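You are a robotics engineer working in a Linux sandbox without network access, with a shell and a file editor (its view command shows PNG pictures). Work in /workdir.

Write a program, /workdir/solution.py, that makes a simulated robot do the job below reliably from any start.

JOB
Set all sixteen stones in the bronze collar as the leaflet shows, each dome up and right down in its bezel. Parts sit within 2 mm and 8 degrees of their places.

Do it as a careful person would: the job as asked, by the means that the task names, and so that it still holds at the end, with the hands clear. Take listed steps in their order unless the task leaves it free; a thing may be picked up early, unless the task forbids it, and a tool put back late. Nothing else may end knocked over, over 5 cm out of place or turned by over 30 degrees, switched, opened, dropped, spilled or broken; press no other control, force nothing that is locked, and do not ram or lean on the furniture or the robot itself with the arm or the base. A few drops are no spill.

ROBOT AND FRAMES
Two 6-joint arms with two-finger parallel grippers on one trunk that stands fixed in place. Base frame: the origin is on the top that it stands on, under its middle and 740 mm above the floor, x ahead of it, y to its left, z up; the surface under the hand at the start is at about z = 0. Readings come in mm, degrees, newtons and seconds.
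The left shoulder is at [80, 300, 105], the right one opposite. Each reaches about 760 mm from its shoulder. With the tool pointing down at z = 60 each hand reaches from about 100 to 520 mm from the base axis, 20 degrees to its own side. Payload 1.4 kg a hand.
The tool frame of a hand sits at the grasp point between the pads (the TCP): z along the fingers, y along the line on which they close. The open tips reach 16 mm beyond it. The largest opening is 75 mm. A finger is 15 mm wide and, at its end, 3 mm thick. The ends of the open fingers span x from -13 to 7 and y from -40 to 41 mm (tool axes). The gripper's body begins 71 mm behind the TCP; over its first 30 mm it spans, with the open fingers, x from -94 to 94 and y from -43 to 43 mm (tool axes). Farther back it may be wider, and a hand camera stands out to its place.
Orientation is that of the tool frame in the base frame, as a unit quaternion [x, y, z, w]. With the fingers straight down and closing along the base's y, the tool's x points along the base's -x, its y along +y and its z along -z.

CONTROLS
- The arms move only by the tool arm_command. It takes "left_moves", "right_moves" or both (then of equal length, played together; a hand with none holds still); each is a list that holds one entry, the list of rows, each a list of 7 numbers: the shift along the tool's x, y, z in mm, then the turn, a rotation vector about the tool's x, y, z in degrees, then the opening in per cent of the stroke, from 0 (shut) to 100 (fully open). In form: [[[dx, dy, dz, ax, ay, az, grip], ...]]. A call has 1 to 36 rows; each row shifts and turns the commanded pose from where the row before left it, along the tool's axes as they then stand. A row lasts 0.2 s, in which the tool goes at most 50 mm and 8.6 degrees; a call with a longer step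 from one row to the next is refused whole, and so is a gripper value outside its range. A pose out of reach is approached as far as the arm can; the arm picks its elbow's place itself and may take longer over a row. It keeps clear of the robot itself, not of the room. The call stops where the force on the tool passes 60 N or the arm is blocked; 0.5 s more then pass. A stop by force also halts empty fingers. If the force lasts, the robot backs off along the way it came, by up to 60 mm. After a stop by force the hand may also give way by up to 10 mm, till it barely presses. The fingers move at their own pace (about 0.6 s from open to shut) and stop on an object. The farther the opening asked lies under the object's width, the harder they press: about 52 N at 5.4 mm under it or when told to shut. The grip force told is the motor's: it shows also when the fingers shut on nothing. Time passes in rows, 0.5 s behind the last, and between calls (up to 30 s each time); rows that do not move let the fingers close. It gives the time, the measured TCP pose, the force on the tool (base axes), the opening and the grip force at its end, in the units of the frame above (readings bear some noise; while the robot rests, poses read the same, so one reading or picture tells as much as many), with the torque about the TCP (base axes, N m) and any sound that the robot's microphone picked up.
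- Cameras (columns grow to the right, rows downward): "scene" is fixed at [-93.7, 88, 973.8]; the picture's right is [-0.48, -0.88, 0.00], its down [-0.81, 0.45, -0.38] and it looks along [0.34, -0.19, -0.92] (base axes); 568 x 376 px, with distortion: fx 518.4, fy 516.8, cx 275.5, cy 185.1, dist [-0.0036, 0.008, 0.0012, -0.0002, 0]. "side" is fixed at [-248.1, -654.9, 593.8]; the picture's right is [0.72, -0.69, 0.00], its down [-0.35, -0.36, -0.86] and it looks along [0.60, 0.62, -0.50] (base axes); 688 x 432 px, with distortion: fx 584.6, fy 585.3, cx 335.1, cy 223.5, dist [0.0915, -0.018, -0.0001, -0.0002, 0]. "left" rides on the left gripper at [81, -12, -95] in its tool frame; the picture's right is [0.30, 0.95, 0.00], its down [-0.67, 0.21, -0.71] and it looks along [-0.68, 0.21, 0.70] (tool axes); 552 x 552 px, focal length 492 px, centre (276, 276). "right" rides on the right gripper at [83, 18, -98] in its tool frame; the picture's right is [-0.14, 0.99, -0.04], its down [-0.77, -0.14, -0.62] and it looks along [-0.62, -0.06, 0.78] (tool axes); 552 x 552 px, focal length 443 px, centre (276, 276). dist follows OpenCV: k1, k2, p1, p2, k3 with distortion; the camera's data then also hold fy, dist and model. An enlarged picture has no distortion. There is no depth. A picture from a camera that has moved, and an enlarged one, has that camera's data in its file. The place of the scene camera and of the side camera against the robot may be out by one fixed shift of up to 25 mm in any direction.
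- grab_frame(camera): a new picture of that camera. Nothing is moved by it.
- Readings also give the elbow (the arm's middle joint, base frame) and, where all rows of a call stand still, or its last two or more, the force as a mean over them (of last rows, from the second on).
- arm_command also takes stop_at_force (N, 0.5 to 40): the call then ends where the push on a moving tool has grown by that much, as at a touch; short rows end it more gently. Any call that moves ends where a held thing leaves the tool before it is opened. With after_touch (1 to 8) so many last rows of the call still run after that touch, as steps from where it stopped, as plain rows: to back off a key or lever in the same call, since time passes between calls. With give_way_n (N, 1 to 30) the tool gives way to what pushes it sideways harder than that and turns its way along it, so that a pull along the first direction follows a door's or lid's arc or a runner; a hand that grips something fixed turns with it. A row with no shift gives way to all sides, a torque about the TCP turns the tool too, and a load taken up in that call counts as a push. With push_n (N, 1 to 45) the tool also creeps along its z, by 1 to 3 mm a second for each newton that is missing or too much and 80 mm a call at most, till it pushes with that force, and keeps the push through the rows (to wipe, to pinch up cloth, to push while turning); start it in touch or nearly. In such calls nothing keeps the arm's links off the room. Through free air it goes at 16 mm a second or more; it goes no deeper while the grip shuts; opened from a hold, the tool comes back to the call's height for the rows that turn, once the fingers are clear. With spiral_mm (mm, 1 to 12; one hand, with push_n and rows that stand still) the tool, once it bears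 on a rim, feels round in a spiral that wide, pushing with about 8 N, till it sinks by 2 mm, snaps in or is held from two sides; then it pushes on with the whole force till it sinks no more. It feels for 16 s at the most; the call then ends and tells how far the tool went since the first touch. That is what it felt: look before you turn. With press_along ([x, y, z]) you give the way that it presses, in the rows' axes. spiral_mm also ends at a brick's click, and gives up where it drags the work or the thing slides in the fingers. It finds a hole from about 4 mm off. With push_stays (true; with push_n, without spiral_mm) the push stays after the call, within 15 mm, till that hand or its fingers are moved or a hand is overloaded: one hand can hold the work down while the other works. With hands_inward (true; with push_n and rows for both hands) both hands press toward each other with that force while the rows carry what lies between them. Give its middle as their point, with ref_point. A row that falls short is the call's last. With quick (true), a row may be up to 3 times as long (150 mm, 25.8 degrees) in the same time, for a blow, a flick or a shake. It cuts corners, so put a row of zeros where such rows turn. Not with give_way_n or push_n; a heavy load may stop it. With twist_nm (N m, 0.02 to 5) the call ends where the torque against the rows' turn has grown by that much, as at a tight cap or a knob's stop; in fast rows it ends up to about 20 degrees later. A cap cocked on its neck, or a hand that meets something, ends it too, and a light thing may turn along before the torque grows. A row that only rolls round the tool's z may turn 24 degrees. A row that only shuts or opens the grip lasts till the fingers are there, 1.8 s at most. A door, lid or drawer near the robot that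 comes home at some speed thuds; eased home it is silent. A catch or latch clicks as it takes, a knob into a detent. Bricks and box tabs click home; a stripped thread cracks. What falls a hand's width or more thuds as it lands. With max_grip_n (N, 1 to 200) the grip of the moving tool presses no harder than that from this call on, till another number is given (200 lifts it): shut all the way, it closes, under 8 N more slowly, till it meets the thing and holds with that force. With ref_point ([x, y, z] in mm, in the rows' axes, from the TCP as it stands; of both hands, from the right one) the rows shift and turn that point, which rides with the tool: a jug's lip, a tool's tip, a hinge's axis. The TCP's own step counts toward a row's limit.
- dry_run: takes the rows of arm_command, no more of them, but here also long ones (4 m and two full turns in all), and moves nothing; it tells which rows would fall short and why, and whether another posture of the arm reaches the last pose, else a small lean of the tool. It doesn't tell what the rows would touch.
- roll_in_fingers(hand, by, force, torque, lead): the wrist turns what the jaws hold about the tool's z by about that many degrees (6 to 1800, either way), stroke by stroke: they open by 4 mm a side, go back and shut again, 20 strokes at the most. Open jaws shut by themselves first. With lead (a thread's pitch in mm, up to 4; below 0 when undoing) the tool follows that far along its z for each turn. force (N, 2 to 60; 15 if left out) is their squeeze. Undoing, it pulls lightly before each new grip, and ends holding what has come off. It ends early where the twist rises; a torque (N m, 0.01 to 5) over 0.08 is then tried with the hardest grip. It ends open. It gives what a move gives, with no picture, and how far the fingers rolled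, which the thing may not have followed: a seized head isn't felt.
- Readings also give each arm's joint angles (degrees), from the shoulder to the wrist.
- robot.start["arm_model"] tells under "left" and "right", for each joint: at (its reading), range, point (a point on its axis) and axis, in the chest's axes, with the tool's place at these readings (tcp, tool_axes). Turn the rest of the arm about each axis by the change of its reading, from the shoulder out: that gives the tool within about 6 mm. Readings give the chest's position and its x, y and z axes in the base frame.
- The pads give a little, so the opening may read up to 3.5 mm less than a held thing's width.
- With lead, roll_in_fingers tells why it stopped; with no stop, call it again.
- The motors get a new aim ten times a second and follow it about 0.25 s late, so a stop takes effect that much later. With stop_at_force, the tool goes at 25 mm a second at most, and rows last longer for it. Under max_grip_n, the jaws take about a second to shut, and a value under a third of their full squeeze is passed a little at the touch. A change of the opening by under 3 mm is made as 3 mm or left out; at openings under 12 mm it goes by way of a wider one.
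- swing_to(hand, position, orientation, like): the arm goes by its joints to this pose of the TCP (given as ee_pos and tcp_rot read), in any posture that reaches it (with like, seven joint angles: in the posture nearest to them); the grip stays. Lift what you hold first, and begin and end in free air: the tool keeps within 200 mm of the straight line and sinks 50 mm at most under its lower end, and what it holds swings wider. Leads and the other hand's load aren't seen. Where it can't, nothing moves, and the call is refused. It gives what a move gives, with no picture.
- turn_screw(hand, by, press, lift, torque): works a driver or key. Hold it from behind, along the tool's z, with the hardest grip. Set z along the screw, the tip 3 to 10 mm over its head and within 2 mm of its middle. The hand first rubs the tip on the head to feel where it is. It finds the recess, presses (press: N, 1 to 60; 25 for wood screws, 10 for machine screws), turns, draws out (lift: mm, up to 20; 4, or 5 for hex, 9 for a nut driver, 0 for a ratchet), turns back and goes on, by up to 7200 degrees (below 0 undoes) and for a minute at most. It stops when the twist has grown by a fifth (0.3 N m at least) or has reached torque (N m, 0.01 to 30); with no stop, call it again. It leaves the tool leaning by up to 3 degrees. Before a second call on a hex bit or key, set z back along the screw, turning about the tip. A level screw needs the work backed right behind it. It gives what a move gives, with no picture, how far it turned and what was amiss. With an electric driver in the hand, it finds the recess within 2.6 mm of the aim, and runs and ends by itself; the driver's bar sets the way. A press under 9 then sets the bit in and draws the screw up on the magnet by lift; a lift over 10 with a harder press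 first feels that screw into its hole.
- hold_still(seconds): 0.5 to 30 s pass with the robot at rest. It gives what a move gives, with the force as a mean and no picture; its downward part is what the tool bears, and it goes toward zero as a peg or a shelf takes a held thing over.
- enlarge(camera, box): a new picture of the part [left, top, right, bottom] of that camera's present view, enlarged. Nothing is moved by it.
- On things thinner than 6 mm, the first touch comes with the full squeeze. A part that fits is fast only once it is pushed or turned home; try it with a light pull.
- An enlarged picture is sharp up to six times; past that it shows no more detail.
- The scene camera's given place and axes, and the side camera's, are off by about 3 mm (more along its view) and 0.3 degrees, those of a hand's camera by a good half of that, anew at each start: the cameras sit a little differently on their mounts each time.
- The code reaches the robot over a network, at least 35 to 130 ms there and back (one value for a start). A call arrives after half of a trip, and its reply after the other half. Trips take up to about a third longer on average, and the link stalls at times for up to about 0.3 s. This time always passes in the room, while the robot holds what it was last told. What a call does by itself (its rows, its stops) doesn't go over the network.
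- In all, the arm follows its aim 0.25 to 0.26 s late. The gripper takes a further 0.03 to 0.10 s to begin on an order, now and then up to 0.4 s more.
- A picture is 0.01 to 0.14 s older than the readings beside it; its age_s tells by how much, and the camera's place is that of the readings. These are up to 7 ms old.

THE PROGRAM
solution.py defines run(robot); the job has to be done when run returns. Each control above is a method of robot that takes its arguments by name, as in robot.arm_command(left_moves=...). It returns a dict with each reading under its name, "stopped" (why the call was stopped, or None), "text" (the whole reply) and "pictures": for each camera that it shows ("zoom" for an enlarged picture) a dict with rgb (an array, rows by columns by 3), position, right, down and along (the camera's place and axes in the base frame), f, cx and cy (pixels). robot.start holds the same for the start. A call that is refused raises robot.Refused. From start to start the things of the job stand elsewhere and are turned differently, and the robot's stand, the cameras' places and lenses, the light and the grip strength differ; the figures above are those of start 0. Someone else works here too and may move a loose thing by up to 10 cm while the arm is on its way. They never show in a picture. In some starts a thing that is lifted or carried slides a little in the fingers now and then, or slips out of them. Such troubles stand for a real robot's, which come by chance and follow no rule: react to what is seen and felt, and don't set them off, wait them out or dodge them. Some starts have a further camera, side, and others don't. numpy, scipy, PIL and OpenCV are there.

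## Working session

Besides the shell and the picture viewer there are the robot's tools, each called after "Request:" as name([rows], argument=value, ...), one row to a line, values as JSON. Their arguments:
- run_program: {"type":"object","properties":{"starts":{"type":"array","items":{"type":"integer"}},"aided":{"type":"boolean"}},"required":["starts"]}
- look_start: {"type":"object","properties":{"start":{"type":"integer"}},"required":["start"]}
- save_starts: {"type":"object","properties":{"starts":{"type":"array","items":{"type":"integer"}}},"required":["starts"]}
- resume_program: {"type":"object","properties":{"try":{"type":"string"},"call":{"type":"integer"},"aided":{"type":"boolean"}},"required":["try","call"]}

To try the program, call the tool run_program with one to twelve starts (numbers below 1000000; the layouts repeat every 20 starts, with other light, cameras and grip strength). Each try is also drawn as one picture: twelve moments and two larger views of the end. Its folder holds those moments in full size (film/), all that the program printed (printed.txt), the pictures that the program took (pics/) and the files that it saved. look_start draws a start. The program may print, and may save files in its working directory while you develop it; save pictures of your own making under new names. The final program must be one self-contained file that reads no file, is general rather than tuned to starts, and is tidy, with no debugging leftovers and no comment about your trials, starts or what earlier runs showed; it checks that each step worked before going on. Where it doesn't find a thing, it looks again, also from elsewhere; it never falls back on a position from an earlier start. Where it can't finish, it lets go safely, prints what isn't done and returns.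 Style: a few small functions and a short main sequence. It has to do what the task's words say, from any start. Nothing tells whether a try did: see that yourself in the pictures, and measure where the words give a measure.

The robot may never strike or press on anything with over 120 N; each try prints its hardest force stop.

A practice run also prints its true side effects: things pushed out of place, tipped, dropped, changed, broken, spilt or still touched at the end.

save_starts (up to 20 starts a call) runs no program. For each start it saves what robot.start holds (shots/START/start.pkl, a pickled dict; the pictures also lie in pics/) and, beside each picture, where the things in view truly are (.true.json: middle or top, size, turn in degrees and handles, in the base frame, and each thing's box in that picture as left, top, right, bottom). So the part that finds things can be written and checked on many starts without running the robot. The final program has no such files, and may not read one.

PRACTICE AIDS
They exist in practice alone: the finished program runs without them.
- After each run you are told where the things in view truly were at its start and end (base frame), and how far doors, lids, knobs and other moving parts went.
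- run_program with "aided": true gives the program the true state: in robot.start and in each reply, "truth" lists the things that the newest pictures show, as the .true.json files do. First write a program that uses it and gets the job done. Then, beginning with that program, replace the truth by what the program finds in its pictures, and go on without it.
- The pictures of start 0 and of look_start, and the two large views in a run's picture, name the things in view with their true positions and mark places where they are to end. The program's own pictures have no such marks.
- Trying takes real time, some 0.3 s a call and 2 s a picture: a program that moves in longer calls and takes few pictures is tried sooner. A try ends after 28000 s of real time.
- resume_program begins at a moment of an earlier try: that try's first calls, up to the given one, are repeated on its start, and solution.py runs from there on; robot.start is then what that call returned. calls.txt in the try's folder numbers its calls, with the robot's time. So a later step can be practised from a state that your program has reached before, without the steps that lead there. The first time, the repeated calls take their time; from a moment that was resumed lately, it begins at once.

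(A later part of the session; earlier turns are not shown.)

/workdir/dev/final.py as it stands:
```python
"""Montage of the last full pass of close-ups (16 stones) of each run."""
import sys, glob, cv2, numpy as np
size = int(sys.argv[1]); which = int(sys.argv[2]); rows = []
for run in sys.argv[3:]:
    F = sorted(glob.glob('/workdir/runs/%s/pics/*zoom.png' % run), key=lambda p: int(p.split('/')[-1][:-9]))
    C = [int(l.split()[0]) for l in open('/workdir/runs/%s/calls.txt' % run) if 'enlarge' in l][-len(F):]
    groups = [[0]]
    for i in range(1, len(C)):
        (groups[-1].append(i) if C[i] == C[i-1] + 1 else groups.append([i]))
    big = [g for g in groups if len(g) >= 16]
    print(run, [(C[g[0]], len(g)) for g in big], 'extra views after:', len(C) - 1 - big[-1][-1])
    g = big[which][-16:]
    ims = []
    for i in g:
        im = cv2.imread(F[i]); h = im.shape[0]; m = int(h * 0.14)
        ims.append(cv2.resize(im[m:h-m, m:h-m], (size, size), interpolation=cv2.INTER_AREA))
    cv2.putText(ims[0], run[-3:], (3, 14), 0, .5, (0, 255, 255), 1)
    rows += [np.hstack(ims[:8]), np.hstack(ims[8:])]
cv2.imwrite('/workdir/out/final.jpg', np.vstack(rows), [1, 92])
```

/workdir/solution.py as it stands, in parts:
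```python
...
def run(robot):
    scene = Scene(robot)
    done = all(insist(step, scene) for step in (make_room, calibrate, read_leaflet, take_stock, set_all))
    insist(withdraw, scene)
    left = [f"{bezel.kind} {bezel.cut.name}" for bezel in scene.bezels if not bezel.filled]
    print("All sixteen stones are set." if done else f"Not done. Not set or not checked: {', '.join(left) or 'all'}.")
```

Request:
run_program(starts=[308,229,312,251])

```text
start 308: the program ran to its end; ended at 1668 s after 1301 calls; force stops 0; side effects: none; picture: runs/036_start308/film.png
truly, at the start (base frame, mm): collar setting block middle [296.0, -102.0, 17.0], turned -90.0 degrees; amethyst oval middle [343.0, -368.0, 15.0], turned -12.0 degrees; carnelian oval middle [205.0, -357.0, 15.0], turned -174.0 degrees; malachite drop middle [234.0, -383.0, 15.0], turned 83.0 degrees; turquoise drop middle [188.0, 132.0, 15.0], turned -95.0 degrees; large lapis drop middle [308.0, 201.0, 15.0], turned -99.0 degrees; turquoise drop middle [165.0, 211.0, 5.0], turned -100.0 degrees; malachite drop middle [284.0, -412.0, 15.0], turned -75.0 degrees; carnelian oval middle [395.0, -376.0, 15.0], turned -91.0 degrees; amethyst oval middle [391.0, 216.0, 15.0], turned -86.0 degrees; malachite cabochon middle [253.0, 109.0, 15.0], turned 3.0 degrees; lapis square middle [313.0, -334.0, 15.0], turned 173.0 degrees; amber square middle [270.0, 138.0, 15.0], turned -136.0 degrees; howlite hexagon middle [337.0, -404.0, 15.0], turned -64.0 degrees; amber square middle [320.0, 79.0, 7.0], turned 7.0 degrees; lapis square middle [272.0, -375.0, 15.0], turned -169.0 degrees
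truly, at the end (base frame, mm): collar setting block middle [296.0, -102.0, 17.0], turned -90.0 degrees; amethyst oval middle [340.0, -214.0, 39.0], turned 175.0 degrees; carnelian oval middle [301.0, -202.0, 39.0], turned -26.0 degrees; malachite drop middle [267.0, -27.0, 39.0], turned -132.0 degrees; turquoise drop middle [246.0, -62.0, 39.0], turned -112.0 degrees; large lapis drop middle [239.0, -102.0, 39.0], turned -89.0 degrees; turquoise drop middle [246.0, -143.0, 39.0], turned -68.0 degrees; malachite drop middle [268.0, -178.0, 39.0], turned -48.0 degrees; carnelian oval middle [300.0, -2.0, 39.0], turned 28.0 degrees; amethyst oval middle [339.0, 10.0, 39.0], turned -174.0 degrees; malachite cabochon middle [340.0, -31.0, 39.0], turned 85.0 degrees; lapis square middle [309.0, -44.0, 39.0], turned -144.0 degrees; amber square middle [287.0, -70.0, 39.0], turned -27.0 degrees; howlite hexagon middle [279.0, -102.0, 39.0], turned 30.0 degrees; amber square middle [288.0, -135.0, 39.0], turned 26.0 degrees; lapis square middle [309.0, -160.0, 39.0], turned -126.0 degrees
All sixteen stones are set.

start 229: the program ran to its end; ended at 1991 s after 1570 calls; force stops 0; side effects: none; picture: runs/036_start229/film.png
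truly, at the start (base frame, mm): collar setting block middle [298.0, -95.0, 13.0], turned -96.0 degrees; carnelian oval middle [177.0, -346.0, 11.0], turned 141.0 degrees; amethyst oval middle [257.0, -298.0, 3.0], turned -132.0 degrees; malachite drop middle [312.0, -423.0, 11.0], turned -155.0 degrees; turquoise drop middle [310.0, -338.0, 11.0], turned -31.0 degrees; large lapis drop middle [363.0, 196.0, 10.0], turned -174.0 degrees; turquoise drop middle [295.0, 147.0, 11.0], turned -34.0 degrees; malachite drop middle [170.0, -414.0, 11.0], turned -145.0 degrees; amethyst oval middle [333.0, 70.0, 11.0], turned 106.0 degrees; carnelian oval middle [367.0, 143.0, 11.0], turned 142.0 degrees; malachite cabochon middle [250.0, -383.0, 11.0], turned -174.0 degrees; lapis square middle [412.0, -399.0, 3.0], turned 127.0 degrees; amber square middle [320.0, 207.0, 3.0], turned -129.0 degrees; howlite hexagon middle [369.0, -431.0, 11.0], turned -42.0 degrees; amber square middle [217.0, 194.0, 3.0], turned 125.0 degrees; lapis square middle [423.0, 224.0, 4.0], turned 32.0 degrees
truly, at the end (base frame, mm): collar setting block middle [298.0, -95.0, 13.0], turned -96.0 degrees; carnelian oval middle [346.0, -4.0, 32.0], turned 179.0 degrees; amethyst oval middle [292.0, -182.0, 32.0], turned -34.0 degrees; malachite drop middle [281.0, -28.0, 32.0], turned -139.0 degrees; turquoise drop middle [259.0, -56.0, 32.0], turned -117.0 degrees; large lapis drop middle [249.0, -90.0, 32.0], turned -96.0 degrees; turquoise drop middle [251.0, -125.0, 32.0], turned -76.0 degrees; malachite drop middle [267.0, -157.0, 32.0], turned -54.0 degrees; amethyst oval middle [312.0, -10.0, 32.0], turned 20.0 degrees; carnelian oval middle [325.0, -195.0, 32.0], turned 167.0 degrees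; malachite cabochon middle [343.0, -38.0, 32.0], turned -172.0 degrees; lapis square middle [315.0, -46.0, 32.0], turned -150.0 degrees; amber square middle [288.0, -122.0, 32.0], turned -159.0 degrees; howlite hexagon middle [284.0, -94.0, 32.0], turned -97.0 degrees; amber square middle [294.0, -66.0, 32.0], turned 146.0 degrees; lapis square middle [303.0, -147.0, 32.0], turned -132.0 degrees
carnelian oval: the stone no longer lies as it did
All sixteen stones are set.

start 312: the program ran to its end; ended at 1757 s after 1457 calls; force stops 0; side effects: none; picture: runs/036_start312/film.png
truly, at the start (base frame, mm): collar setting block middle [292.0, 29.0, 16.0], turned -11.0 degrees; carnelian oval middle [389.0, -333.0, 13.0], turned -106.0 degrees; amethyst oval middle [257.0, -210.0, 13.0], turned -73.0 degrees; malachite drop middle [359.0, -328.0, 13.0], turned -166.0 degrees; turquoise drop middle [410.0, -279.0, 4.0], turned -42.0 degrees; large lapis drop middle [419.0, 231.0, 13.0], turned 56.0 degrees; turquoise drop middle [200.0, -178.0, 13.0], turned -74.0 degrees; malachite drop middle [275.0, 298.0, 13.0], turned 14.0 degrees; amethyst oval middle [258.0, 219.0, 13.0], turned 49.0 degrees; carnelian oval middle [461.0, 173.0, 9.0], turned 88.0 degrees; malachite cabochon middle [208.0, -225.0, 13.0], turned 14.0 degrees; lapis square middle [381.0, 193.0, 13.0], turned -83.0 degrees; amber square middle [247.0, 179.0, 13.0], turned -144.0 degrees; howlite hexagon middle [254.0, -279.0, 13.0], turned 45.0 degrees; amber square middle [208.0, -287.0, 13.0], turned 177.0 degrees; lapis square middle [398.0, 301.0, 4.0], turned -101.0 degrees
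truly, at the end (base frame, mm): collar setting block middle [292.0, 29.0, 16.0], turned -11.0 degrees; carnelian oval middle [190.0, 93.0, 38.0], turned 83.0 degrees; amethyst oval middle [194.0, 52.0, 38.0], turned -73.0 degrees; malachite drop middle [361.0, -12.0, 38.0], turned 32.0 degrees; turquoise drop middle [323.0, -28.0, 38.0], turned 12.0 degrees; large lapis drop middle [282.0, -27.0, 38.0], turned -11.0 degrees; turquoise drop middle [244.0, -12.0, 38.0], turned -32.0 degrees; malachite drop middle [213.0, 15.0, 38.0], turned -52.0 degrees; amethyst oval middle [392.0, 15.0, 38.0], turned 53.0 degrees; carnelian oval middle [411.0, 52.0, 38.0], turned 74.0 degrees; malachite cabochon middle [371.0, 60.0, 38.0], turned 158.0 degrees; lapis square middle [238.0, 53.0, 38.0], turned -155.0 degrees; amber square middle [258.0, 27.0, 38.0], turned 52.0 degrees; howlite hexagon middle [289.0, 13.0, 38.0], turned -11.0 degrees; amber square middle [323.0, 15.0, 38.0], turned -164.0 degrees; lapis square middle [352.0, 31.0, 38.0], turned 133.0 degrees
All sixteen stones are set.

start 251: the program ran to its end; ended at 2085 s after 1696 calls; force stops 0; side effects: none; picture: runs/036_start251/film.png
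truly, at the start (base frame, mm): collar setting block middle [251.0, -7.0, 16.0], turned -97.0 degrees; amethyst oval middle [322.0, -224.0, 15.0], turned -165.0 degrees; carnelian oval middle [259.0, -176.0, 5.0], turned 68.0 degrees; malachite drop middle [169.0, -266.0, 15.0], turned -143.0 degrees; turquoise drop middle [214.0, -280.0, 15.0], turned 23.0 degrees; large lapis drop middle [340.0, 205.0, 15.0], turned -167.0 degrees; turquoise drop middle [265.0, 327.0, 5.0], turned -18.0 degrees; malachite drop middle [132.0, -208.0, 5.0], turned 55.0 degrees; carnelian oval middle [219.0, 335.0, 5.0], turned 13.0 degrees; amethyst oval middle [403.0, 285.0, 15.0], turned 71.0 degrees; malachite cabochon middle [197.0, -161.0, 5.0], turned 170.0 degrees; lapis square middle [370.0, -183.0, 5.0], turned -12.0 degrees; amber square middle [384.0, 270.0, 15.0], turned 142.0 degrees; howlite hexagon middle [307.0, -314.0, 15.0], turned 142.0 degrees; amber square middle [204.0, 242.0, 15.0], turned 106.0 degrees; lapis square middle [226.0, 215.0, 15.0], turned -28.0 degrees
truly, at the end (base frame, mm): collar setting block middle [251.0, -7.0, 16.0], turned -97.0 degrees; amethyst oval middle [280.0, -118.0, 37.0], turned 168.0 degrees; carnelian oval middle [244.0, -101.0, 37.0], turned -34.0 degrees; malachite drop middle [233.0, 66.0, 37.0], turned -139.0 degrees; turquoise drop middle [200.0, -39.0, 37.0], turned -76.0 degrees; large lapis drop middle [197.0, -1.0, 37.0], turned -97.0 degrees; turquoise drop middle [209.0, 36.0, 37.0], turned -119.0 degrees; malachite drop middle [217.0, -75.0, 37.0], turned -55.0 degrees; carnelian oval middle [266.0, 86.0, 37.0], turned -159.0 degrees; amethyst oval middle [304.0, 93.0, 37.0], turned -1.0 degrees; malachite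 cabochon middle [301.0, 54.0, 37.0], turned -55.0 degrees; lapis square middle [257.0, -64.0, 37.0], turned -43.0 degrees; amber square middle [240.0, -37.0, 37.0], turned 20.0 degrees; howlite hexagon middle [235.0, -6.0, 37.0], turned -37.0 degrees; amber square middle [246.0, 24.0, 37.0], turned 56.0 degrees; lapis square middle [270.0, 45.0, 37.0], turned -151.0 degrees
All sixteen stones are set.
```

```bash
cd /workdir && cmp solution.py runs/036_start308/solution.py && echo same && cat > dev/looks.py <<'EOF'
"""How many looks the calibration and the leaflet took in each run."""
import re,glob,sys
for d in sorted(glob.glob('/workdir/runs/%s_*'%sys.argv[1])):
    L=[l.split() for l in open(d+'/calls.txt')]
    L=[l for l in L if len(l)>3 and l[3]!='dry_run']
    s=''.join({'arm_command':'a','enlarge':'E','hold_still':'h'}.get(l[3],'?') for l in L)
    t=''.join('c' if len(e)==1 else 'F' for e in re.findall('E+',s))
    print(d[-3:],' '.join('%s%d'%(m[0],len(m)) for m in re.findall('c+|F+',t)[:4]),end=' | ')
EOF
python dev/looks.py 036; echo; echo "(last F = right fingertips, 2 as a rule, plus leaflet looks)"; python dev/final.py 110 -1 036_start308 036_start229 036_start312 036_start251
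```

```text
same
229 c13 F2 c13 F5 | 251 c13 F2 c13 F5 | 308 c13 F2 c13 F4 | 312 c13 F2 c13 F5 | 
(last F = right fingertips, 2 as a rule, plus leaflet looks)
036_start308 [(1243, 17), (1266, 17)] extra views after: 6
036_start229 [(1530, 17), (1552, 17)] extra views after: 0
036_start312 [(1399, 17), (1422, 17)] extra views after: 6
036_start251 [(1655, 17), (1678, 17)] extra views after: 0
```

View /workdir/out/final.jpg

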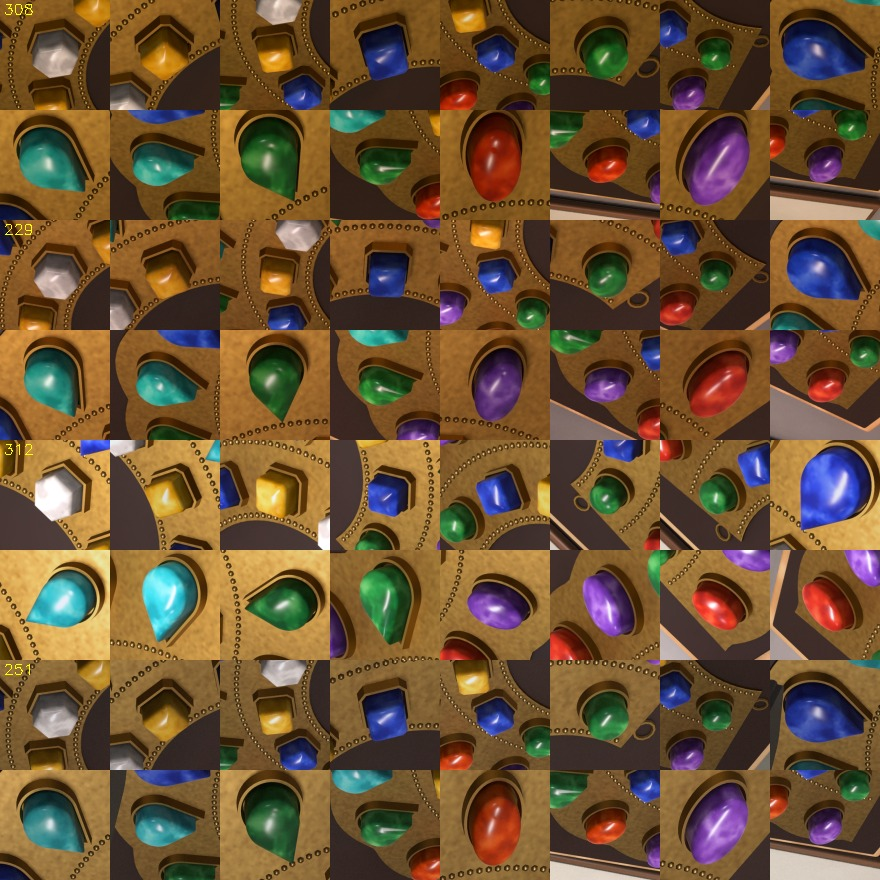

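Request:
run_program(starts=[421,442,463,484,507,530,554,576,598,619])

```text
start 421: the program ran to its end; ended at 1804 s after 1412 calls; force stops 0; side effects: none; picture: runs/037_start421/film.png
truly, at the start (base frame, mm): collar setting block middle [284.0, -57.0, 16.0], turned 8.0 degrees; carnelian oval middle [389.0, 222.0, 14.0], turned 129.0 degrees; amethyst oval middle [306.0, -363.0, 10.0], turned -16.0 degrees; malachite drop middle [228.0, -325.0, 14.0], turned -59.0 degrees; turquoise drop middle [378.0, 181.0, 14.0], turned -19.0 degrees; large lapis drop middle [421.0, 278.0, 14.0], turned -88.0 degrees; turquoise drop middle [226.0, 308.0, 5.0], turned -9.0 degrees; malachite drop middle [405.0, -219.0, 10.0], turned 14.0 degrees; amethyst oval middle [357.0, -348.0, 14.0], turned -31.0 degrees; carnelian oval middle [301.0, -332.0, 14.0], turned 44.0 degrees; malachite cabochon middle [388.0, 264.0, 14.0], turned -107.0 degrees; lapis square middle [340.0, 174.0, 14.0], turned 44.0 degrees; amber square middle [268.0, -257.0, 14.0], turned 104.0 degrees; howlite hexagon middle [393.0, -309.0, 14.0], turned 175.0 degrees; amber square middle [238.0, 184.0, 14.0], turned -128.0 degrees; lapis square middle [326.0, -271.0, 14.0], turned 159.0 degrees
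truly, at the end (base frame, mm): collar setting block middle [284.0, -57.0, 16.0], turned 8.0 degrees; carnelian oval middle [379.0, -5.0, 36.0], turned 92.0 degrees; amethyst oval middle [373.0, -41.0, 36.0], turned 71.0 degrees; malachite drop middle [220.0, -91.0, 36.0], turned -35.0 degrees; turquoise drop middle [255.0, -106.0, 36.0], turned -13.0 degrees; large lapis drop middle [291.0, -107.0, 36.0], turned 8.0 degrees; turquoise drop middle [326.0, -96.0, 36.0], turned 29.0 degrees; malachite drop middle [355.0, -73.0, 36.0], turned 50.0 degrees; amethyst oval middle [194.0, -65.0, 36.0], turned -55.0 degrees; carnelian oval middle [179.0, -32.0, 36.0], turned 104.0 degrees; malachite cabochon middle [216.0, -26.0, 36.0], turned 126.0 degrees; lapis square middle [335.0, -38.0, 36.0], turned -119.0 degrees; amber square middle [256.0, -68.0, 36.0], turned -110.0 degrees; howlite hexagon middle [286.0, -71.0, 36.0], turned -52.0 degrees; amber square middle [314.0, -60.0, 36.0], turned -55.0 degrees; lapis square middle [231.0, -52.0, 36.0], turned 134.0 degrees
All sixteen stones are set.

start 442: the program ran to its end; ended at 1866 s after 1833 calls; force stops 0; side effects: none; picture: runs/037_start442/film.png
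truly, at the start (base frame, mm): collar setting block middle [306.0, -99.0, 14.0], turned -91.0 degrees; carnelian oval middle [364.0, 153.0, 13.0], turned 78.0 degrees; amethyst oval middle [288.0, -397.0, 13.0], turned 89.0 degrees; malachite drop middle [352.0, -386.0, 13.0], turned 157.0 degrees; turquoise drop middle [336.0, -321.0, 13.0], turned -74.0 degrees; large lapis drop middle [439.0, 231.0, 4.0], turned 133.0 degrees; turquoise drop middle [227.0, -380.0, 13.0], turned 115.0 degrees; malachite drop middle [373.0, 100.0, 13.0], turned 41.0 degrees; amethyst oval middle [217.0, -315.0, 13.0], turned 98.0 degrees; carnelian oval middle [189.0, 94.0, 4.0], turned 23.0 degrees; malachite cabochon middle [446.0, -390.0, 4.0], turned 45.0 degrees; lapis square middle [256.0, 221.0, 13.0], turned -126.0 degrees; amber square middle [320.0, 132.0, 13.0], turned -133.0 degrees; howlite hexagon middle [294.0, -358.0, 13.0], turned -127.0 degrees; amber square middle [277.0, -306.0, 13.0], turned -28.0 degrees; lapis square middle [191.0, 138.0, 4.0], turned 172.0 degrees
truly, at the end (base frame, mm): collar setting block middle [208.0, -101.0, 14.0], turned -91.0 degrees; carnelian oval middle [251.0, 3.0, 35.0], turned 5.0 degrees; amethyst oval middle [214.0, -7.0, 35.0], turned -154.0 degrees; malachite drop middle [183.0, -30.0, 35.0], turned -133.0 degrees; turquoise drop middle [163.0, -62.0, 35.0], turned -111.0 degrees; large lapis drop middle [156.0, -100.0, 35.0], turned -91.0 degrees; turquoise drop middle [162.0, -137.0, 35.0], turned -70.0 degrees; malachite drop middle [182.0, -171.0, 35.0], turned -49.0 degrees; amethyst oval middle [212.0, -194.0, 35.0], turned 152.0 degrees; carnelian oval middle [248.0, -205.0, 35.0], turned -7.0 degrees;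 malachite cabochon middle [251.0, -35.0, 35.0], turned 170.0 degrees; lapis square middle [222.0, -47.0, 35.0], turned -145.0 degrees; amber square middle [201.0, -131.0, 35.0], turned -64.0 degrees; howlite hexagon middle [193.0, -100.0, 35.0], turned -91.0 degrees; amber square middle [201.0, -70.0, 35.0], turned -28.0 degrees; lapis square middle [221.0, -155.0, 35.0], turned -37.0 degrees
calibrate: the left arm could not be calibrated
All sixteen stones are set.

start 463: the program ran to its end; ended at 1644 s after 1288 calls; force stops 0; side effects: none; picture: runs/037_start463/film.png
truly, at the start (base frame, mm): collar setting block middle [323.0, -13.0, 11.0], turned -87.0 degrees; carnelian oval middle [450.0, -259.0, 8.0], turned -73.0 degrees; amethyst oval middle [413.0, -338.0, 0.0], turned 46.0 degrees; malachite drop middle [271.0, 205.0, 8.0], turned 14.0 degrees; turquoise drop middle [305.0, -312.0, 8.0], turned 178.0 degrees; large lapis drop middle [348.0, 312.0, 0.0], turned 79.0 degrees; turquoise drop middle [313.0, -262.0, 8.0], turned 175.0 degrees; malachite drop middle [254.0, -208.0, 8.0], turned -14.0 degrees; amethyst oval middle [427.0, 262.0, 8.0], turned 147.0 degrees; carnelian oval middle [195.0, 163.0, 0.0], turned 173.0 degrees; malachite cabochon middle [359.0, -218.0, 8.0], turned -72.0 degrees; lapis square middle [461.0, -335.0, 0.0], turned -130.0 degrees; amber square middle [282.0, 320.0, 1.0], turned -1.0 degrees; howlite hexagon middle [361.0, -347.0, 1.0], turned 32.0 degrees; amber square middle [359.0, 186.0, 8.0], turned 5.0 degrees; lapis square middle [237.0, 176.0, 8.0], turned 90.0 degrees
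truly, at the end (base frame, mm): collar setting block middle [323.0, -13.0, 11.0], turned -87.0 degrees; carnelian oval middle [372.0, -121.0, 33.0], turned -3.0 degrees; amethyst oval middle [332.0, -111.0, 33.0], turned 156.0 degrees; malachite drop middle [299.0, -88.0, 33.0], turned -45.0 degrees; turquoise drop middle [273.0, 24.0, 33.0], turned -108.0 degrees; large lapis drop middle [267.0, -15.0, 33.0], turned -87.0 degrees; turquoise drop middle [276.0, -55.0, 33.0], turned -67.0 degrees; malachite drop middle [292.0, 60.0, 33.0], turned -130.0 degrees; amethyst oval middle [323.0, 86.0, 33.0], turned 29.0 degrees; carnelian oval middle [361.0, 100.0, 33.0], turned -171.0 degrees; malachite cabochon middle [370.0, -81.0, 33.0], turned -114.0 degrees; lapis square middle [339.0, -70.0, 33.0], turned -34.0 degrees; amber square middle [316.0, -46.0, 33.0], turned 120.0 degrees; howlite hexagon middle [307.0, -14.0, 33.0], turned 33.0 degrees; amber square middle [313.0, 19.0, 33.0], turned -24.0 degrees; lapis square middle [333.0, 44.0, 33.0], turned 129.0 degrees
All sixteen stones are set.

start 484: the program ran to its end; ended at 1764 s after 1362 calls; force stops 0; side effects: none; picture: runs/037_start484/film.png
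truly, at the start (base frame, mm): collar setting block middle [299.0, 58.0, 8.0], turned -178.0 degrees; amethyst oval middle [390.0, -179.0, 7.0], turned -49.0 degrees; carnelian oval middle [385.0, -100.0, 7.0], turned -124.0 degrees; malachite drop middle [332.0, -159.0, 7.0], turned 125.0 degrees; turquoise drop middle [481.0, -227.0, -2.0], turned 160.0 degrees; large lapis drop middle [379.0, 382.0, 7.0], turned -16.0 degrees; turquoise drop middle [228.0, 344.0, -2.0], turned 48.0 degrees; malachite drop middle [286.0, -146.0, 7.0], turned -55.0 degrees; carnelian oval middle [406.0, 318.0, 7.0], turned -119.0 degrees; amethyst oval middle [451.0, 413.0, -2.0], turned -98.0 degrees; malachite cabochon middle [323.0, -237.0, -2.0], turned -54.0 degrees; lapis square middle [274.0, 385.0, 7.0], turned 54.0 degrees; amber square middle [241.0, 293.0, 7.0], turned 151.0 degrees; howlite hexagon middle [422.0, -151.0, 7.0], turned 61.0 degrees; amber square middle [450.0, -134.0, 7.0], turned 154.0 degrees; lapis square middle [343.0, 355.0, 7.0], turned -110.0 degrees
truly, at the end (base frame, mm): collar setting block middle [345.0, 145.0, 8.0], turned -178.0 degrees; amethyst oval middle [249.0, 104.0, 27.0], turned 86.0 degrees; carnelian oval middle [258.0, 138.0, 27.0], turned -115.0 degrees; malachite drop middle [279.0, 167.0, 27.0], turned -135.0 degrees; turquoise drop middle [309.0, 187.0, 27.0], turned -157.0 degrees; large lapis drop middle [344.0, 195.0, 27.0], turned -178.0 degrees; turquoise drop middle [379.0, 189.0, 27.0], turned 161.0 degrees; malachite drop middle [409.0, 171.0, 27.0], turned 140.0 degrees; carnelian oval middle [432.0, 143.0, 27.0], turned -62.0 degrees; amethyst oval middle [443.0, 109.0, 27.0], turned -82.0 degrees; malachite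 cabochon middle [285.0, 104.0, 27.0], turned 151.0 degrees; lapis square middle [295.0, 132.0, 27.0], turned 56.0 degrees; amber square middle [373.0, 153.0, 27.0], turned 155.0 degrees; howlite hexagon middle [345.0, 159.0, 27.0], turned 1.0 degrees; amber square middle [317.0, 151.0, 27.0], turned 118.0 degrees; lapis square middle [396.0, 134.0, 27.0], turned -142.0 degrees
All sixteen stones are set.

start 507: the program ran to its end; ended at 1812 s after 1438 calls; force stops 0; side effects: none; picture: runs/037_start507/film.png
truly, at the start (base frame, mm): collar setting block middle [317.0, -124.0, 14.0], turned -97.0 degrees; carnelian oval middle [327.0, -445.0, 5.0], turned -74.0 degrees; amethyst oval middle [281.0, -316.0, 14.0], turned 75.0 degrees; malachite drop middle [361.0, -419.0, 14.0], turned 143.0 degrees; turquoise drop middle [207.0, -350.0, 14.0], turned 160.0 degrees; large lapis drop middle [329.0, 170.0, 14.0], turned -2.0 degrees; turquoise drop middle [290.0, 184.0, 14.0], turned 57.0 degrees; malachite drop middle [391.0, 130.0, 14.0], turned -48.0 degrees; amethyst oval middle [332.0, -342.0, 14.0], turned 130.0 degrees; carnelian oval middle [388.0, 61.0, 5.0], turned 61.0 degrees; malachite cabochon middle [362.0, -351.0, 14.0], turned -7.0 degrees; lapis square middle [452.0, -403.0, 4.0], turned -1.0 degrees; amber square middle [219.0, 211.0, 5.0], turned 26.0 degrees; howlite hexagon middle [406.0, -329.0, 14.0], turned -30.0 degrees; amber square middle [449.0, 187.0, 5.0], turned -179.0 degrees; lapis square middle [343.0, 125.0, 14.0], turned 149.0 degrees
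truly, at the end (base frame, mm): collar setting block middle [317.0, -124.0, 14.0], turned -97.0 degrees; carnelian oval middle [343.0, -225.0, 34.0], turned 168.0 degrees; amethyst oval middle [332.0, -39.0, 34.0], turned -160.0 degrees; malachite drop middle [302.0, -56.0, 34.0], turned -140.0 degrees; turquoise drop middle [280.0, -84.0, 34.0], turned -119.0 degrees; large lapis drop middle [268.0, -118.0, 34.0], turned -97.0 degrees; turquoise drop middle [271.0, -153.0, 34.0], turned -76.0 degrees; malachite drop middle [285.0, -185.0, 34.0], turned -55.0 degrees; amethyst oval middle [310.0, -210.0, 34.0], turned 146.0 degrees; carnelian oval middle [367.0, -33.0, 34.0], turned 0.0 degrees; malachite cabochon middle [363.0, -68.0, 34.0], turned 73.0 degrees; lapis square middle [322.0, -175.0, 34.0], turned -43.0 degrees; amber square middle [314.0, -95.0, 34.0], turned 56.0 degrees; howlite hexagon middle [303.0, -122.0, 34.0], turned -97.0 degrees; amber square middle [307.0, -150.0, 34.0], turned 109.0 degrees; lapis square middle [335.0, -76.0, 34.0], turned 28.0 degrees
All sixteen stones are set.

start 530: the program ran to its end; ended at 1756 s after 1346 calls; force stops 0; side effects: none; picture: runs/037_start530/film.png
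truly, at the start (base frame, mm): collar setting block middle [287.0, -47.0, 9.0], turned 7.0 degrees; amethyst oval middle [359.0, 244.0, 8.0], turned 109.0 degrees; carnelian oval middle [457.0, -261.0, 8.0], turned 131.0 degrees; malachite drop middle [191.0, -277.0, -2.0], turned 67.0 degrees; turquoise drop middle [279.0, 262.0, 8.0], turned 1.0 degrees; large lapis drop middle [222.0, 223.0, 8.0], turned -174.0 degrees; turquoise drop middle [354.0, -311.0, 8.0], turned -1.0 degrees; malachite drop middle [351.0, 304.0, 8.0], turned -101.0 degrees; carnelian oval middle [371.0, -211.0, 8.0], turned -146.0 degrees; amethyst oval middle [265.0, -239.0, 8.0], turned 82.0 degrees; malachite cabochon middle [319.0, -318.0, 8.0], turned 161.0 degrees; lapis square middle [435.0, -206.0, 8.0], turned 20.0 degrees; amber square middle [267.0, 317.0, 8.0], turned -78.0 degrees; howlite hexagon middle [424.0, -283.0, 8.0], turned 58.0 degrees; amber square middle [259.0, 176.0, -1.0], turned 148.0 degrees; lapis square middle [328.0, 192.0, 8.0], turned 165.0 degrees
truly, at the end (base frame, mm): collar setting block middle [287.0, -47.0, 9.0], turned 7.0 degrees; amethyst oval middle [385.0, 6.0, 30.0], turned 91.0 degrees; carnelian oval middle [194.0, -53.0, 30.0], turned 124.0 degrees; malachite drop middle [359.0, -64.0, 30.0], turned 48.0 degrees; turquoise drop middle [330.0, -88.0, 30.0], turned 27.0 degrees; large lapis drop middle [294.0, -99.0, 30.0], turned 7.0 degrees; turquoise drop middle [256.0, -97.0, 30.0], turned -14.0 degrees; malachite drop middle [221.0, -80.0, 30.0], turned -35.0 degrees; carnelian oval middle [379.0, -32.0, 30.0], turned -110.0 degrees; amethyst oval middle [180.0, -19.0, 30.0], turned 103.0 degrees; malachite cabochon middle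 [217.0, -14.0, 30.0], turned -163.0 degrees; lapis square middle [339.0, -28.0, 30.0], turned 151.0 degrees; amber square middle [258.0, -58.0, 30.0], turned 70.0 degrees; howlite hexagon middle [289.0, -61.0, 30.0], turned 67.0 degrees; amber square middle [318.0, -50.0, 30.0], turned -146.0 degrees; lapis square middle [233.0, -41.0, 30.0], turned 43.0 degrees
All sixteen stones are set.

start 554: the program ran to its end; ended at 1599 s after 1274 calls; force stops 0; side effects: none; picture: runs/037_start554/film.png
truly, at the start (base frame, mm): collar setting block middle [277.0, -41.0, 15.0], turned 8.0 degrees; carnelian oval middle [370.0, -343.0, 14.0], turned 154.0 degrees; amethyst oval middle [283.0, -249.0, 14.0], turned 9.0 degrees; malachite drop middle [223.0, -314.0, 14.0], turned -95.0 degrees; turquoise drop middle [229.0, -274.0, 14.0], turned -106.0 degrees; large lapis drop middle [395.0, 218.0, 14.0], turned 158.0 degrees; turquoise drop middle [329.0, 247.0, 14.0], turned 132.0 degrees; malachite drop middle [295.0, -287.0, 14.0], turned -42.0 degrees; amethyst oval middle [360.0, 255.0, 14.0], turned 11.0 degrees; carnelian oval middle [459.0, 192.0, 14.0], turned -10.0 degrees; malachite cabochon middle [397.0, -262.0, 14.0], turned -4.0 degrees; lapis square middle [309.0, -366.0, 14.0], turned -6.0 degrees; amber square middle [251.0, 174.0, 14.0], turned -162.0 degrees; howlite hexagon middle [420.0, -339.0, 14.0], turned -64.0 degrees; amber square middle [442.0, 143.0, 14.0], turned 65.0 degrees; lapis square middle [308.0, 221.0, 14.0], turned -100.0 degrees
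truly, at the end (base frame, mm): collar setting block middle [277.0, -41.0, 15.0], turned 8.0 degrees; carnelian oval middle [175.0, -17.0, 35.0], turned 104.0 degrees; amethyst oval middle [190.0, -49.0, 35.0], turned -55.0 degrees; malachite drop middle [346.0, -57.0, 35.0], turned 51.0 degrees; turquoise drop middle [248.0, -89.0, 35.0], turned -14.0 degrees; large lapis drop middle [284.0, -90.0, 35.0], turned 8.0 degrees; turquoise drop middle [318.0, -79.0, 35.0], turned 29.0 degrees; malachite drop middle [215.0, -74.0, 35.0], turned -35.0 degrees; amethyst oval middle [363.0, -25.0, 35.0], turned 72.0 degrees; carnelian oval middle [369.0, 10.0, 35.0], turned 92.0 degrees; malachite cabochon middle [334.0, 5.0, 35.0], turned 103.0 degrees; lapis square middle [225.0, -37.0, 35.0], turned -47.0 degrees; amber square middle [250.0, -53.0, 35.0], turned 161.0 degrees; howlite hexagon middle [279.0, -55.0, 35.0], turned 68.0 degrees; amber square middle [307.0, -44.0, 35.0], turned -145.0 degrees; lapis square middle [326.0, -23.0, 35.0], turned 62.0 degrees
All sixteen stones are set.

start 576: the program ran to its end; ended at 1827 s after 1430 calls; force stops 0; side effects: none; picture: runs/037_start576/film.png
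truly, at the start (base frame, mm): collar setting block middle [266.0, -109.0, 13.0], turned -102.0 degrees; amethyst oval middle [383.0, -381.0, 3.0], turned 29.0 degrees; carnelian oval middle [219.0, -338.0, 11.0], turned 96.0 degrees; malachite drop middle [296.0, -305.0, 11.0], turned -12.0 degrees; turquoise drop middle [178.0, -342.0, 11.0], turned 17.0 degrees; large lapis drop middle [305.0, 221.0, 8.0], turned -6.0 degrees; turquoise drop middle [174.0, 226.0, 3.0], turned 81.0 degrees; malachite drop middle [285.0, -429.0, 3.0], turned 161.0 degrees; carnelian oval middle [150.0, 145.0, 3.0], turned -32.0 degrees; amethyst oval middle [406.0, 205.0, 3.0], turned -99.0 degrees; malachite cabochon middle [379.0, -425.0, 3.0], turned -55.0 degrees; lapis square middle [252.0, -257.0, 3.0], turned 81.0 degrees; amber square middle [277.0, 191.0, 11.0], turned 1.0 degrees; howlite hexagon middle [163.0, -297.0, 11.0], turned -51.0 degrees; amber square middle [266.0, 135.0, 11.0], turned 141.0 degrees; lapis square middle [344.0, 232.0, 2.0], turned 86.0 degrees
truly, at the end (base frame, mm): collar setting block middle [266.0, -109.0, 13.0], turned -102.0 degrees; amethyst oval middle [325.0, -18.0, 33.0], turned 175.0 degrees; carnelian oval middle [252.0, -198.0, 33.0], turned 142.0 degrees; malachite drop middle [228.0, -170.0, 33.0], turned -60.0 degrees; turquoise drop middle [230.0, -65.0, 33.0], turned -123.0 degrees; large lapis drop middle [216.0, -99.0, 33.0], turned -102.0 degrees; turquoise drop middle [215.0, -136.0, 33.0], turned -81.0 degrees; malachite drop middle [254.0, -37.0, 33.0], turned -144.0 degrees; carnelian oval middle [288.0, -21.0, 33.0], turned 16.0 degrees; amethyst oval middle [284.0, -216.0, 33.0], turned 162.0 degrees; malachite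 cabochon middle [317.0, -54.0, 33.0], turned 30.0 degrees; lapis square middle [267.0, -162.0, 33.0], turned -137.0 degrees; amber square middle [253.0, -136.0, 33.0], turned -75.0 degrees; howlite hexagon middle [251.0, -106.0, 33.0], turned -41.0 degrees; amber square middle [264.0, -79.0, 33.0], turned -129.0 degrees; lapis square middle [288.0, -60.0, 33.0], turned -66.0 degrees
All sixteen stones are set.

start 598: the program ran to its end; ended at 1798 s after 1410 calls; force stops 0; side effects: none; picture: runs/037_start598/film.png
truly, at the start (base frame, mm): collar setting block middle [267.0, -90.0, 16.0], turned -88.0 degrees; amethyst oval middle [255.0, -331.0, 15.0], turned -116.0 degrees; carnelian oval middle [220.0, -318.0, 15.0], turned -88.0 degrees; malachite drop middle [272.0, -378.0, 15.0], turned -25.0 degrees; turquoise drop middle [326.0, -441.0, 6.0], turned -115.0 degrees; large lapis drop middle [279.0, 230.0, 6.0], turned 84.0 degrees; turquoise drop middle [307.0, 132.0, 15.0], turned -11.0 degrees; malachite drop middle [387.0, -378.0, 6.0], turned 142.0 degrees; carnelian oval middle [281.0, 89.0, 15.0], turned 155.0 degrees; amethyst oval middle [203.0, 92.0, 15.0], turned 124.0 degrees; malachite cabochon middle [270.0, -270.0, 6.0], turned 119.0 degrees; lapis square middle [341.0, 123.0, 15.0], turned 36.0 degrees; amber square middle [427.0, 198.0, 6.0], turned 162.0 degrees; howlite hexagon middle [470.0, -398.0, 6.0], turned -98.0 degrees; amber square middle [340.0, -299.0, 15.0], turned -55.0 degrees; lapis square middle [374.0, 195.0, 15.0], turned -57.0 degrees
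truly, at the end (base frame, mm): collar setting block middle [267.0, -90.0, 16.0], turned -88.0 degrees; amethyst oval middle [303.0, 9.0, 36.0], turned 8.0 degrees; carnelian oval middle [274.0, -178.0, 36.0], turned 155.0 degrees; malachite drop middle [241.0, -25.0, 36.0], turned -131.0 degrees; turquoise drop middle [225.0, -127.0, 36.0], turned -67.0 degrees; large lapis drop middle [217.0, -92.0, 36.0], turned -89.0 degrees; turquoise drop middle [223.0, -56.0, 36.0], turned -110.0 degrees; malachite drop middle [245.0, -157.0, 36.0], turned -47.0 degrees; carnelian oval middle [268.0, -2.0, 36.0], turned 28.0 degrees; amethyst oval middle [309.0, -187.0, 36.0], turned 176.0 degrees; malachite cabochon middle [308.0, -151.0, 36.0], turned 72.0 degrees; lapis square middle [278.0, -39.0, 36.0], turned 37.0 degrees; amber square middle [260.0, -119.0, 36.0], turned 119.0 degrees; howlite hexagon middle [253.0, -91.0, 36.0], turned 152.0 degrees; amber square middle [259.0, -62.0, 36.0], turned 65.0 degrees; lapis square middle [281.0, -141.0, 36.0], turned -34.0 degrees
amber square: the stone no longer lies as it did
All sixteen stones are set.

start 619: the program ran to its end; ended at 1701 s after 1368 calls; force stops 0; side effects: none; picture: runs/037_start619/film.png
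truly, at the start (base frame, mm): collar setting block middle [291.0, -63.0, 10.0], turned -90.0 degrees; carnelian oval middle [276.0, -382.0, -1.0], turned -14.0 degrees; amethyst oval middle [379.0, -380.0, -1.0], turned -34.0 degrees; malachite drop middle [296.0, -319.0, 8.0], turned 75.0 degrees; turquoise drop middle [216.0, -340.0, 8.0], turned 158.0 degrees; large lapis drop middle [214.0, 240.0, 8.0], turned 34.0 degrees; turquoise drop middle [235.0, 263.0, 8.0], turned -7.0 degrees; malachite drop middle [328.0, 180.0, 8.0], turned 99.0 degrees; amethyst oval middle [380.0, -287.0, 8.0], turned 8.0 degrees; carnelian oval middle [399.0, 135.0, 8.0], turned 8.0 degrees; malachite cabochon middle [434.0, -295.0, 8.0], turned 85.0 degrees; lapis square middle [268.0, 231.0, 8.0], turned 84.0 degrees; amber square middle [364.0, 247.0, 8.0], turned -83.0 degrees; howlite hexagon middle [334.0, -352.0, 8.0], turned -180.0 degrees; amber square middle [335.0, 116.0, -1.0], turned 87.0 degrees; lapis square middle [256.0, 120.0, -1.0], turned -9.0 degrees
truly, at the end (base frame, mm): collar setting block middle [291.0, -63.0, 10.0], turned -90.0 degrees; carnelian oval middle [332.0, -168.0, 31.0], turned 174.0 degrees; amethyst oval middle [296.0, 32.0, 31.0], turned 27.0 degrees; malachite drop middle [265.0, 8.0, 31.0], turned -132.0 degrees; turquoise drop middle [245.0, -25.0, 31.0], turned -111.0 degrees; large lapis drop middle [238.0, -63.0, 31.0], turned -90.0 degrees; turquoise drop middle [245.0, -101.0, 31.0], turned -69.0 degrees; malachite drop middle [266.0, -133.0, 31.0], turned -48.0 degrees; amethyst oval middle [296.0, -156.0, 31.0], turned 153.0 degrees; carnelian oval middle [332.0, 42.0, 31.0], turned 6.0 degrees; malachite cabochon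 middle [333.0, 4.0, 31.0], turned 85.0 degrees; lapis square middle [304.0, -117.0, 31.0], turned 144.0 degrees; amber square middle [283.0, -32.0, 31.0], turned -117.0 degrees; howlite hexagon middle [276.0, -63.0, 31.0], turned 150.0 degrees; lapis square middle [304.0, -8.0, 31.0], turned 35.0 degrees; malachite cabochon middle [333.0, -129.0, 31.0], turned 134.0 degrees
carnelian oval: the stone no longer lies as it did
All sixteen stones are set.
```

```bash
cd /workdir && ls && python dev/final.py 150 -1 037_start421 037_start442 037_start463 037_start484 037_start507 && cp out/final.jpg out/final_a.jpg && python dev/final.py 150 -1 037_start530 037_start554 037_start576 037_start598 037_start619 && cp out/final.jpg out/final_b.jpg; cmp solution.py dev/core.py && echo same
```

```text
bak
build.sh
dev
out
pics
runs
shots
solution.py
src
start0
037_start421 [(1356, 17), (1379, 17)] extra views after: 6
037_start442 [(1793, 17), (1815, 17)] extra views after: 0
037_start463 [(1229, 17), (1252, 17)] extra views after: 6
037_start484 [(1321, 17), (1344, 17)] extra views after: 0
037_start507 [(1379, 17), (1402, 17)] extra views after: 6
037_start530 [(1305, 17), (1328, 17)] extra views after: 0
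037_start554 [(1218, 17), (1241, 17)] extra views after: 6
037_start576 [(1373, 17), (1395, 17)] extra views after: 6
037_start598 [(1369, 17), (1392, 17)] extra views after: 0
037_start619 [(1312, 17), (1335, 17)] extra views after: 6
same
```

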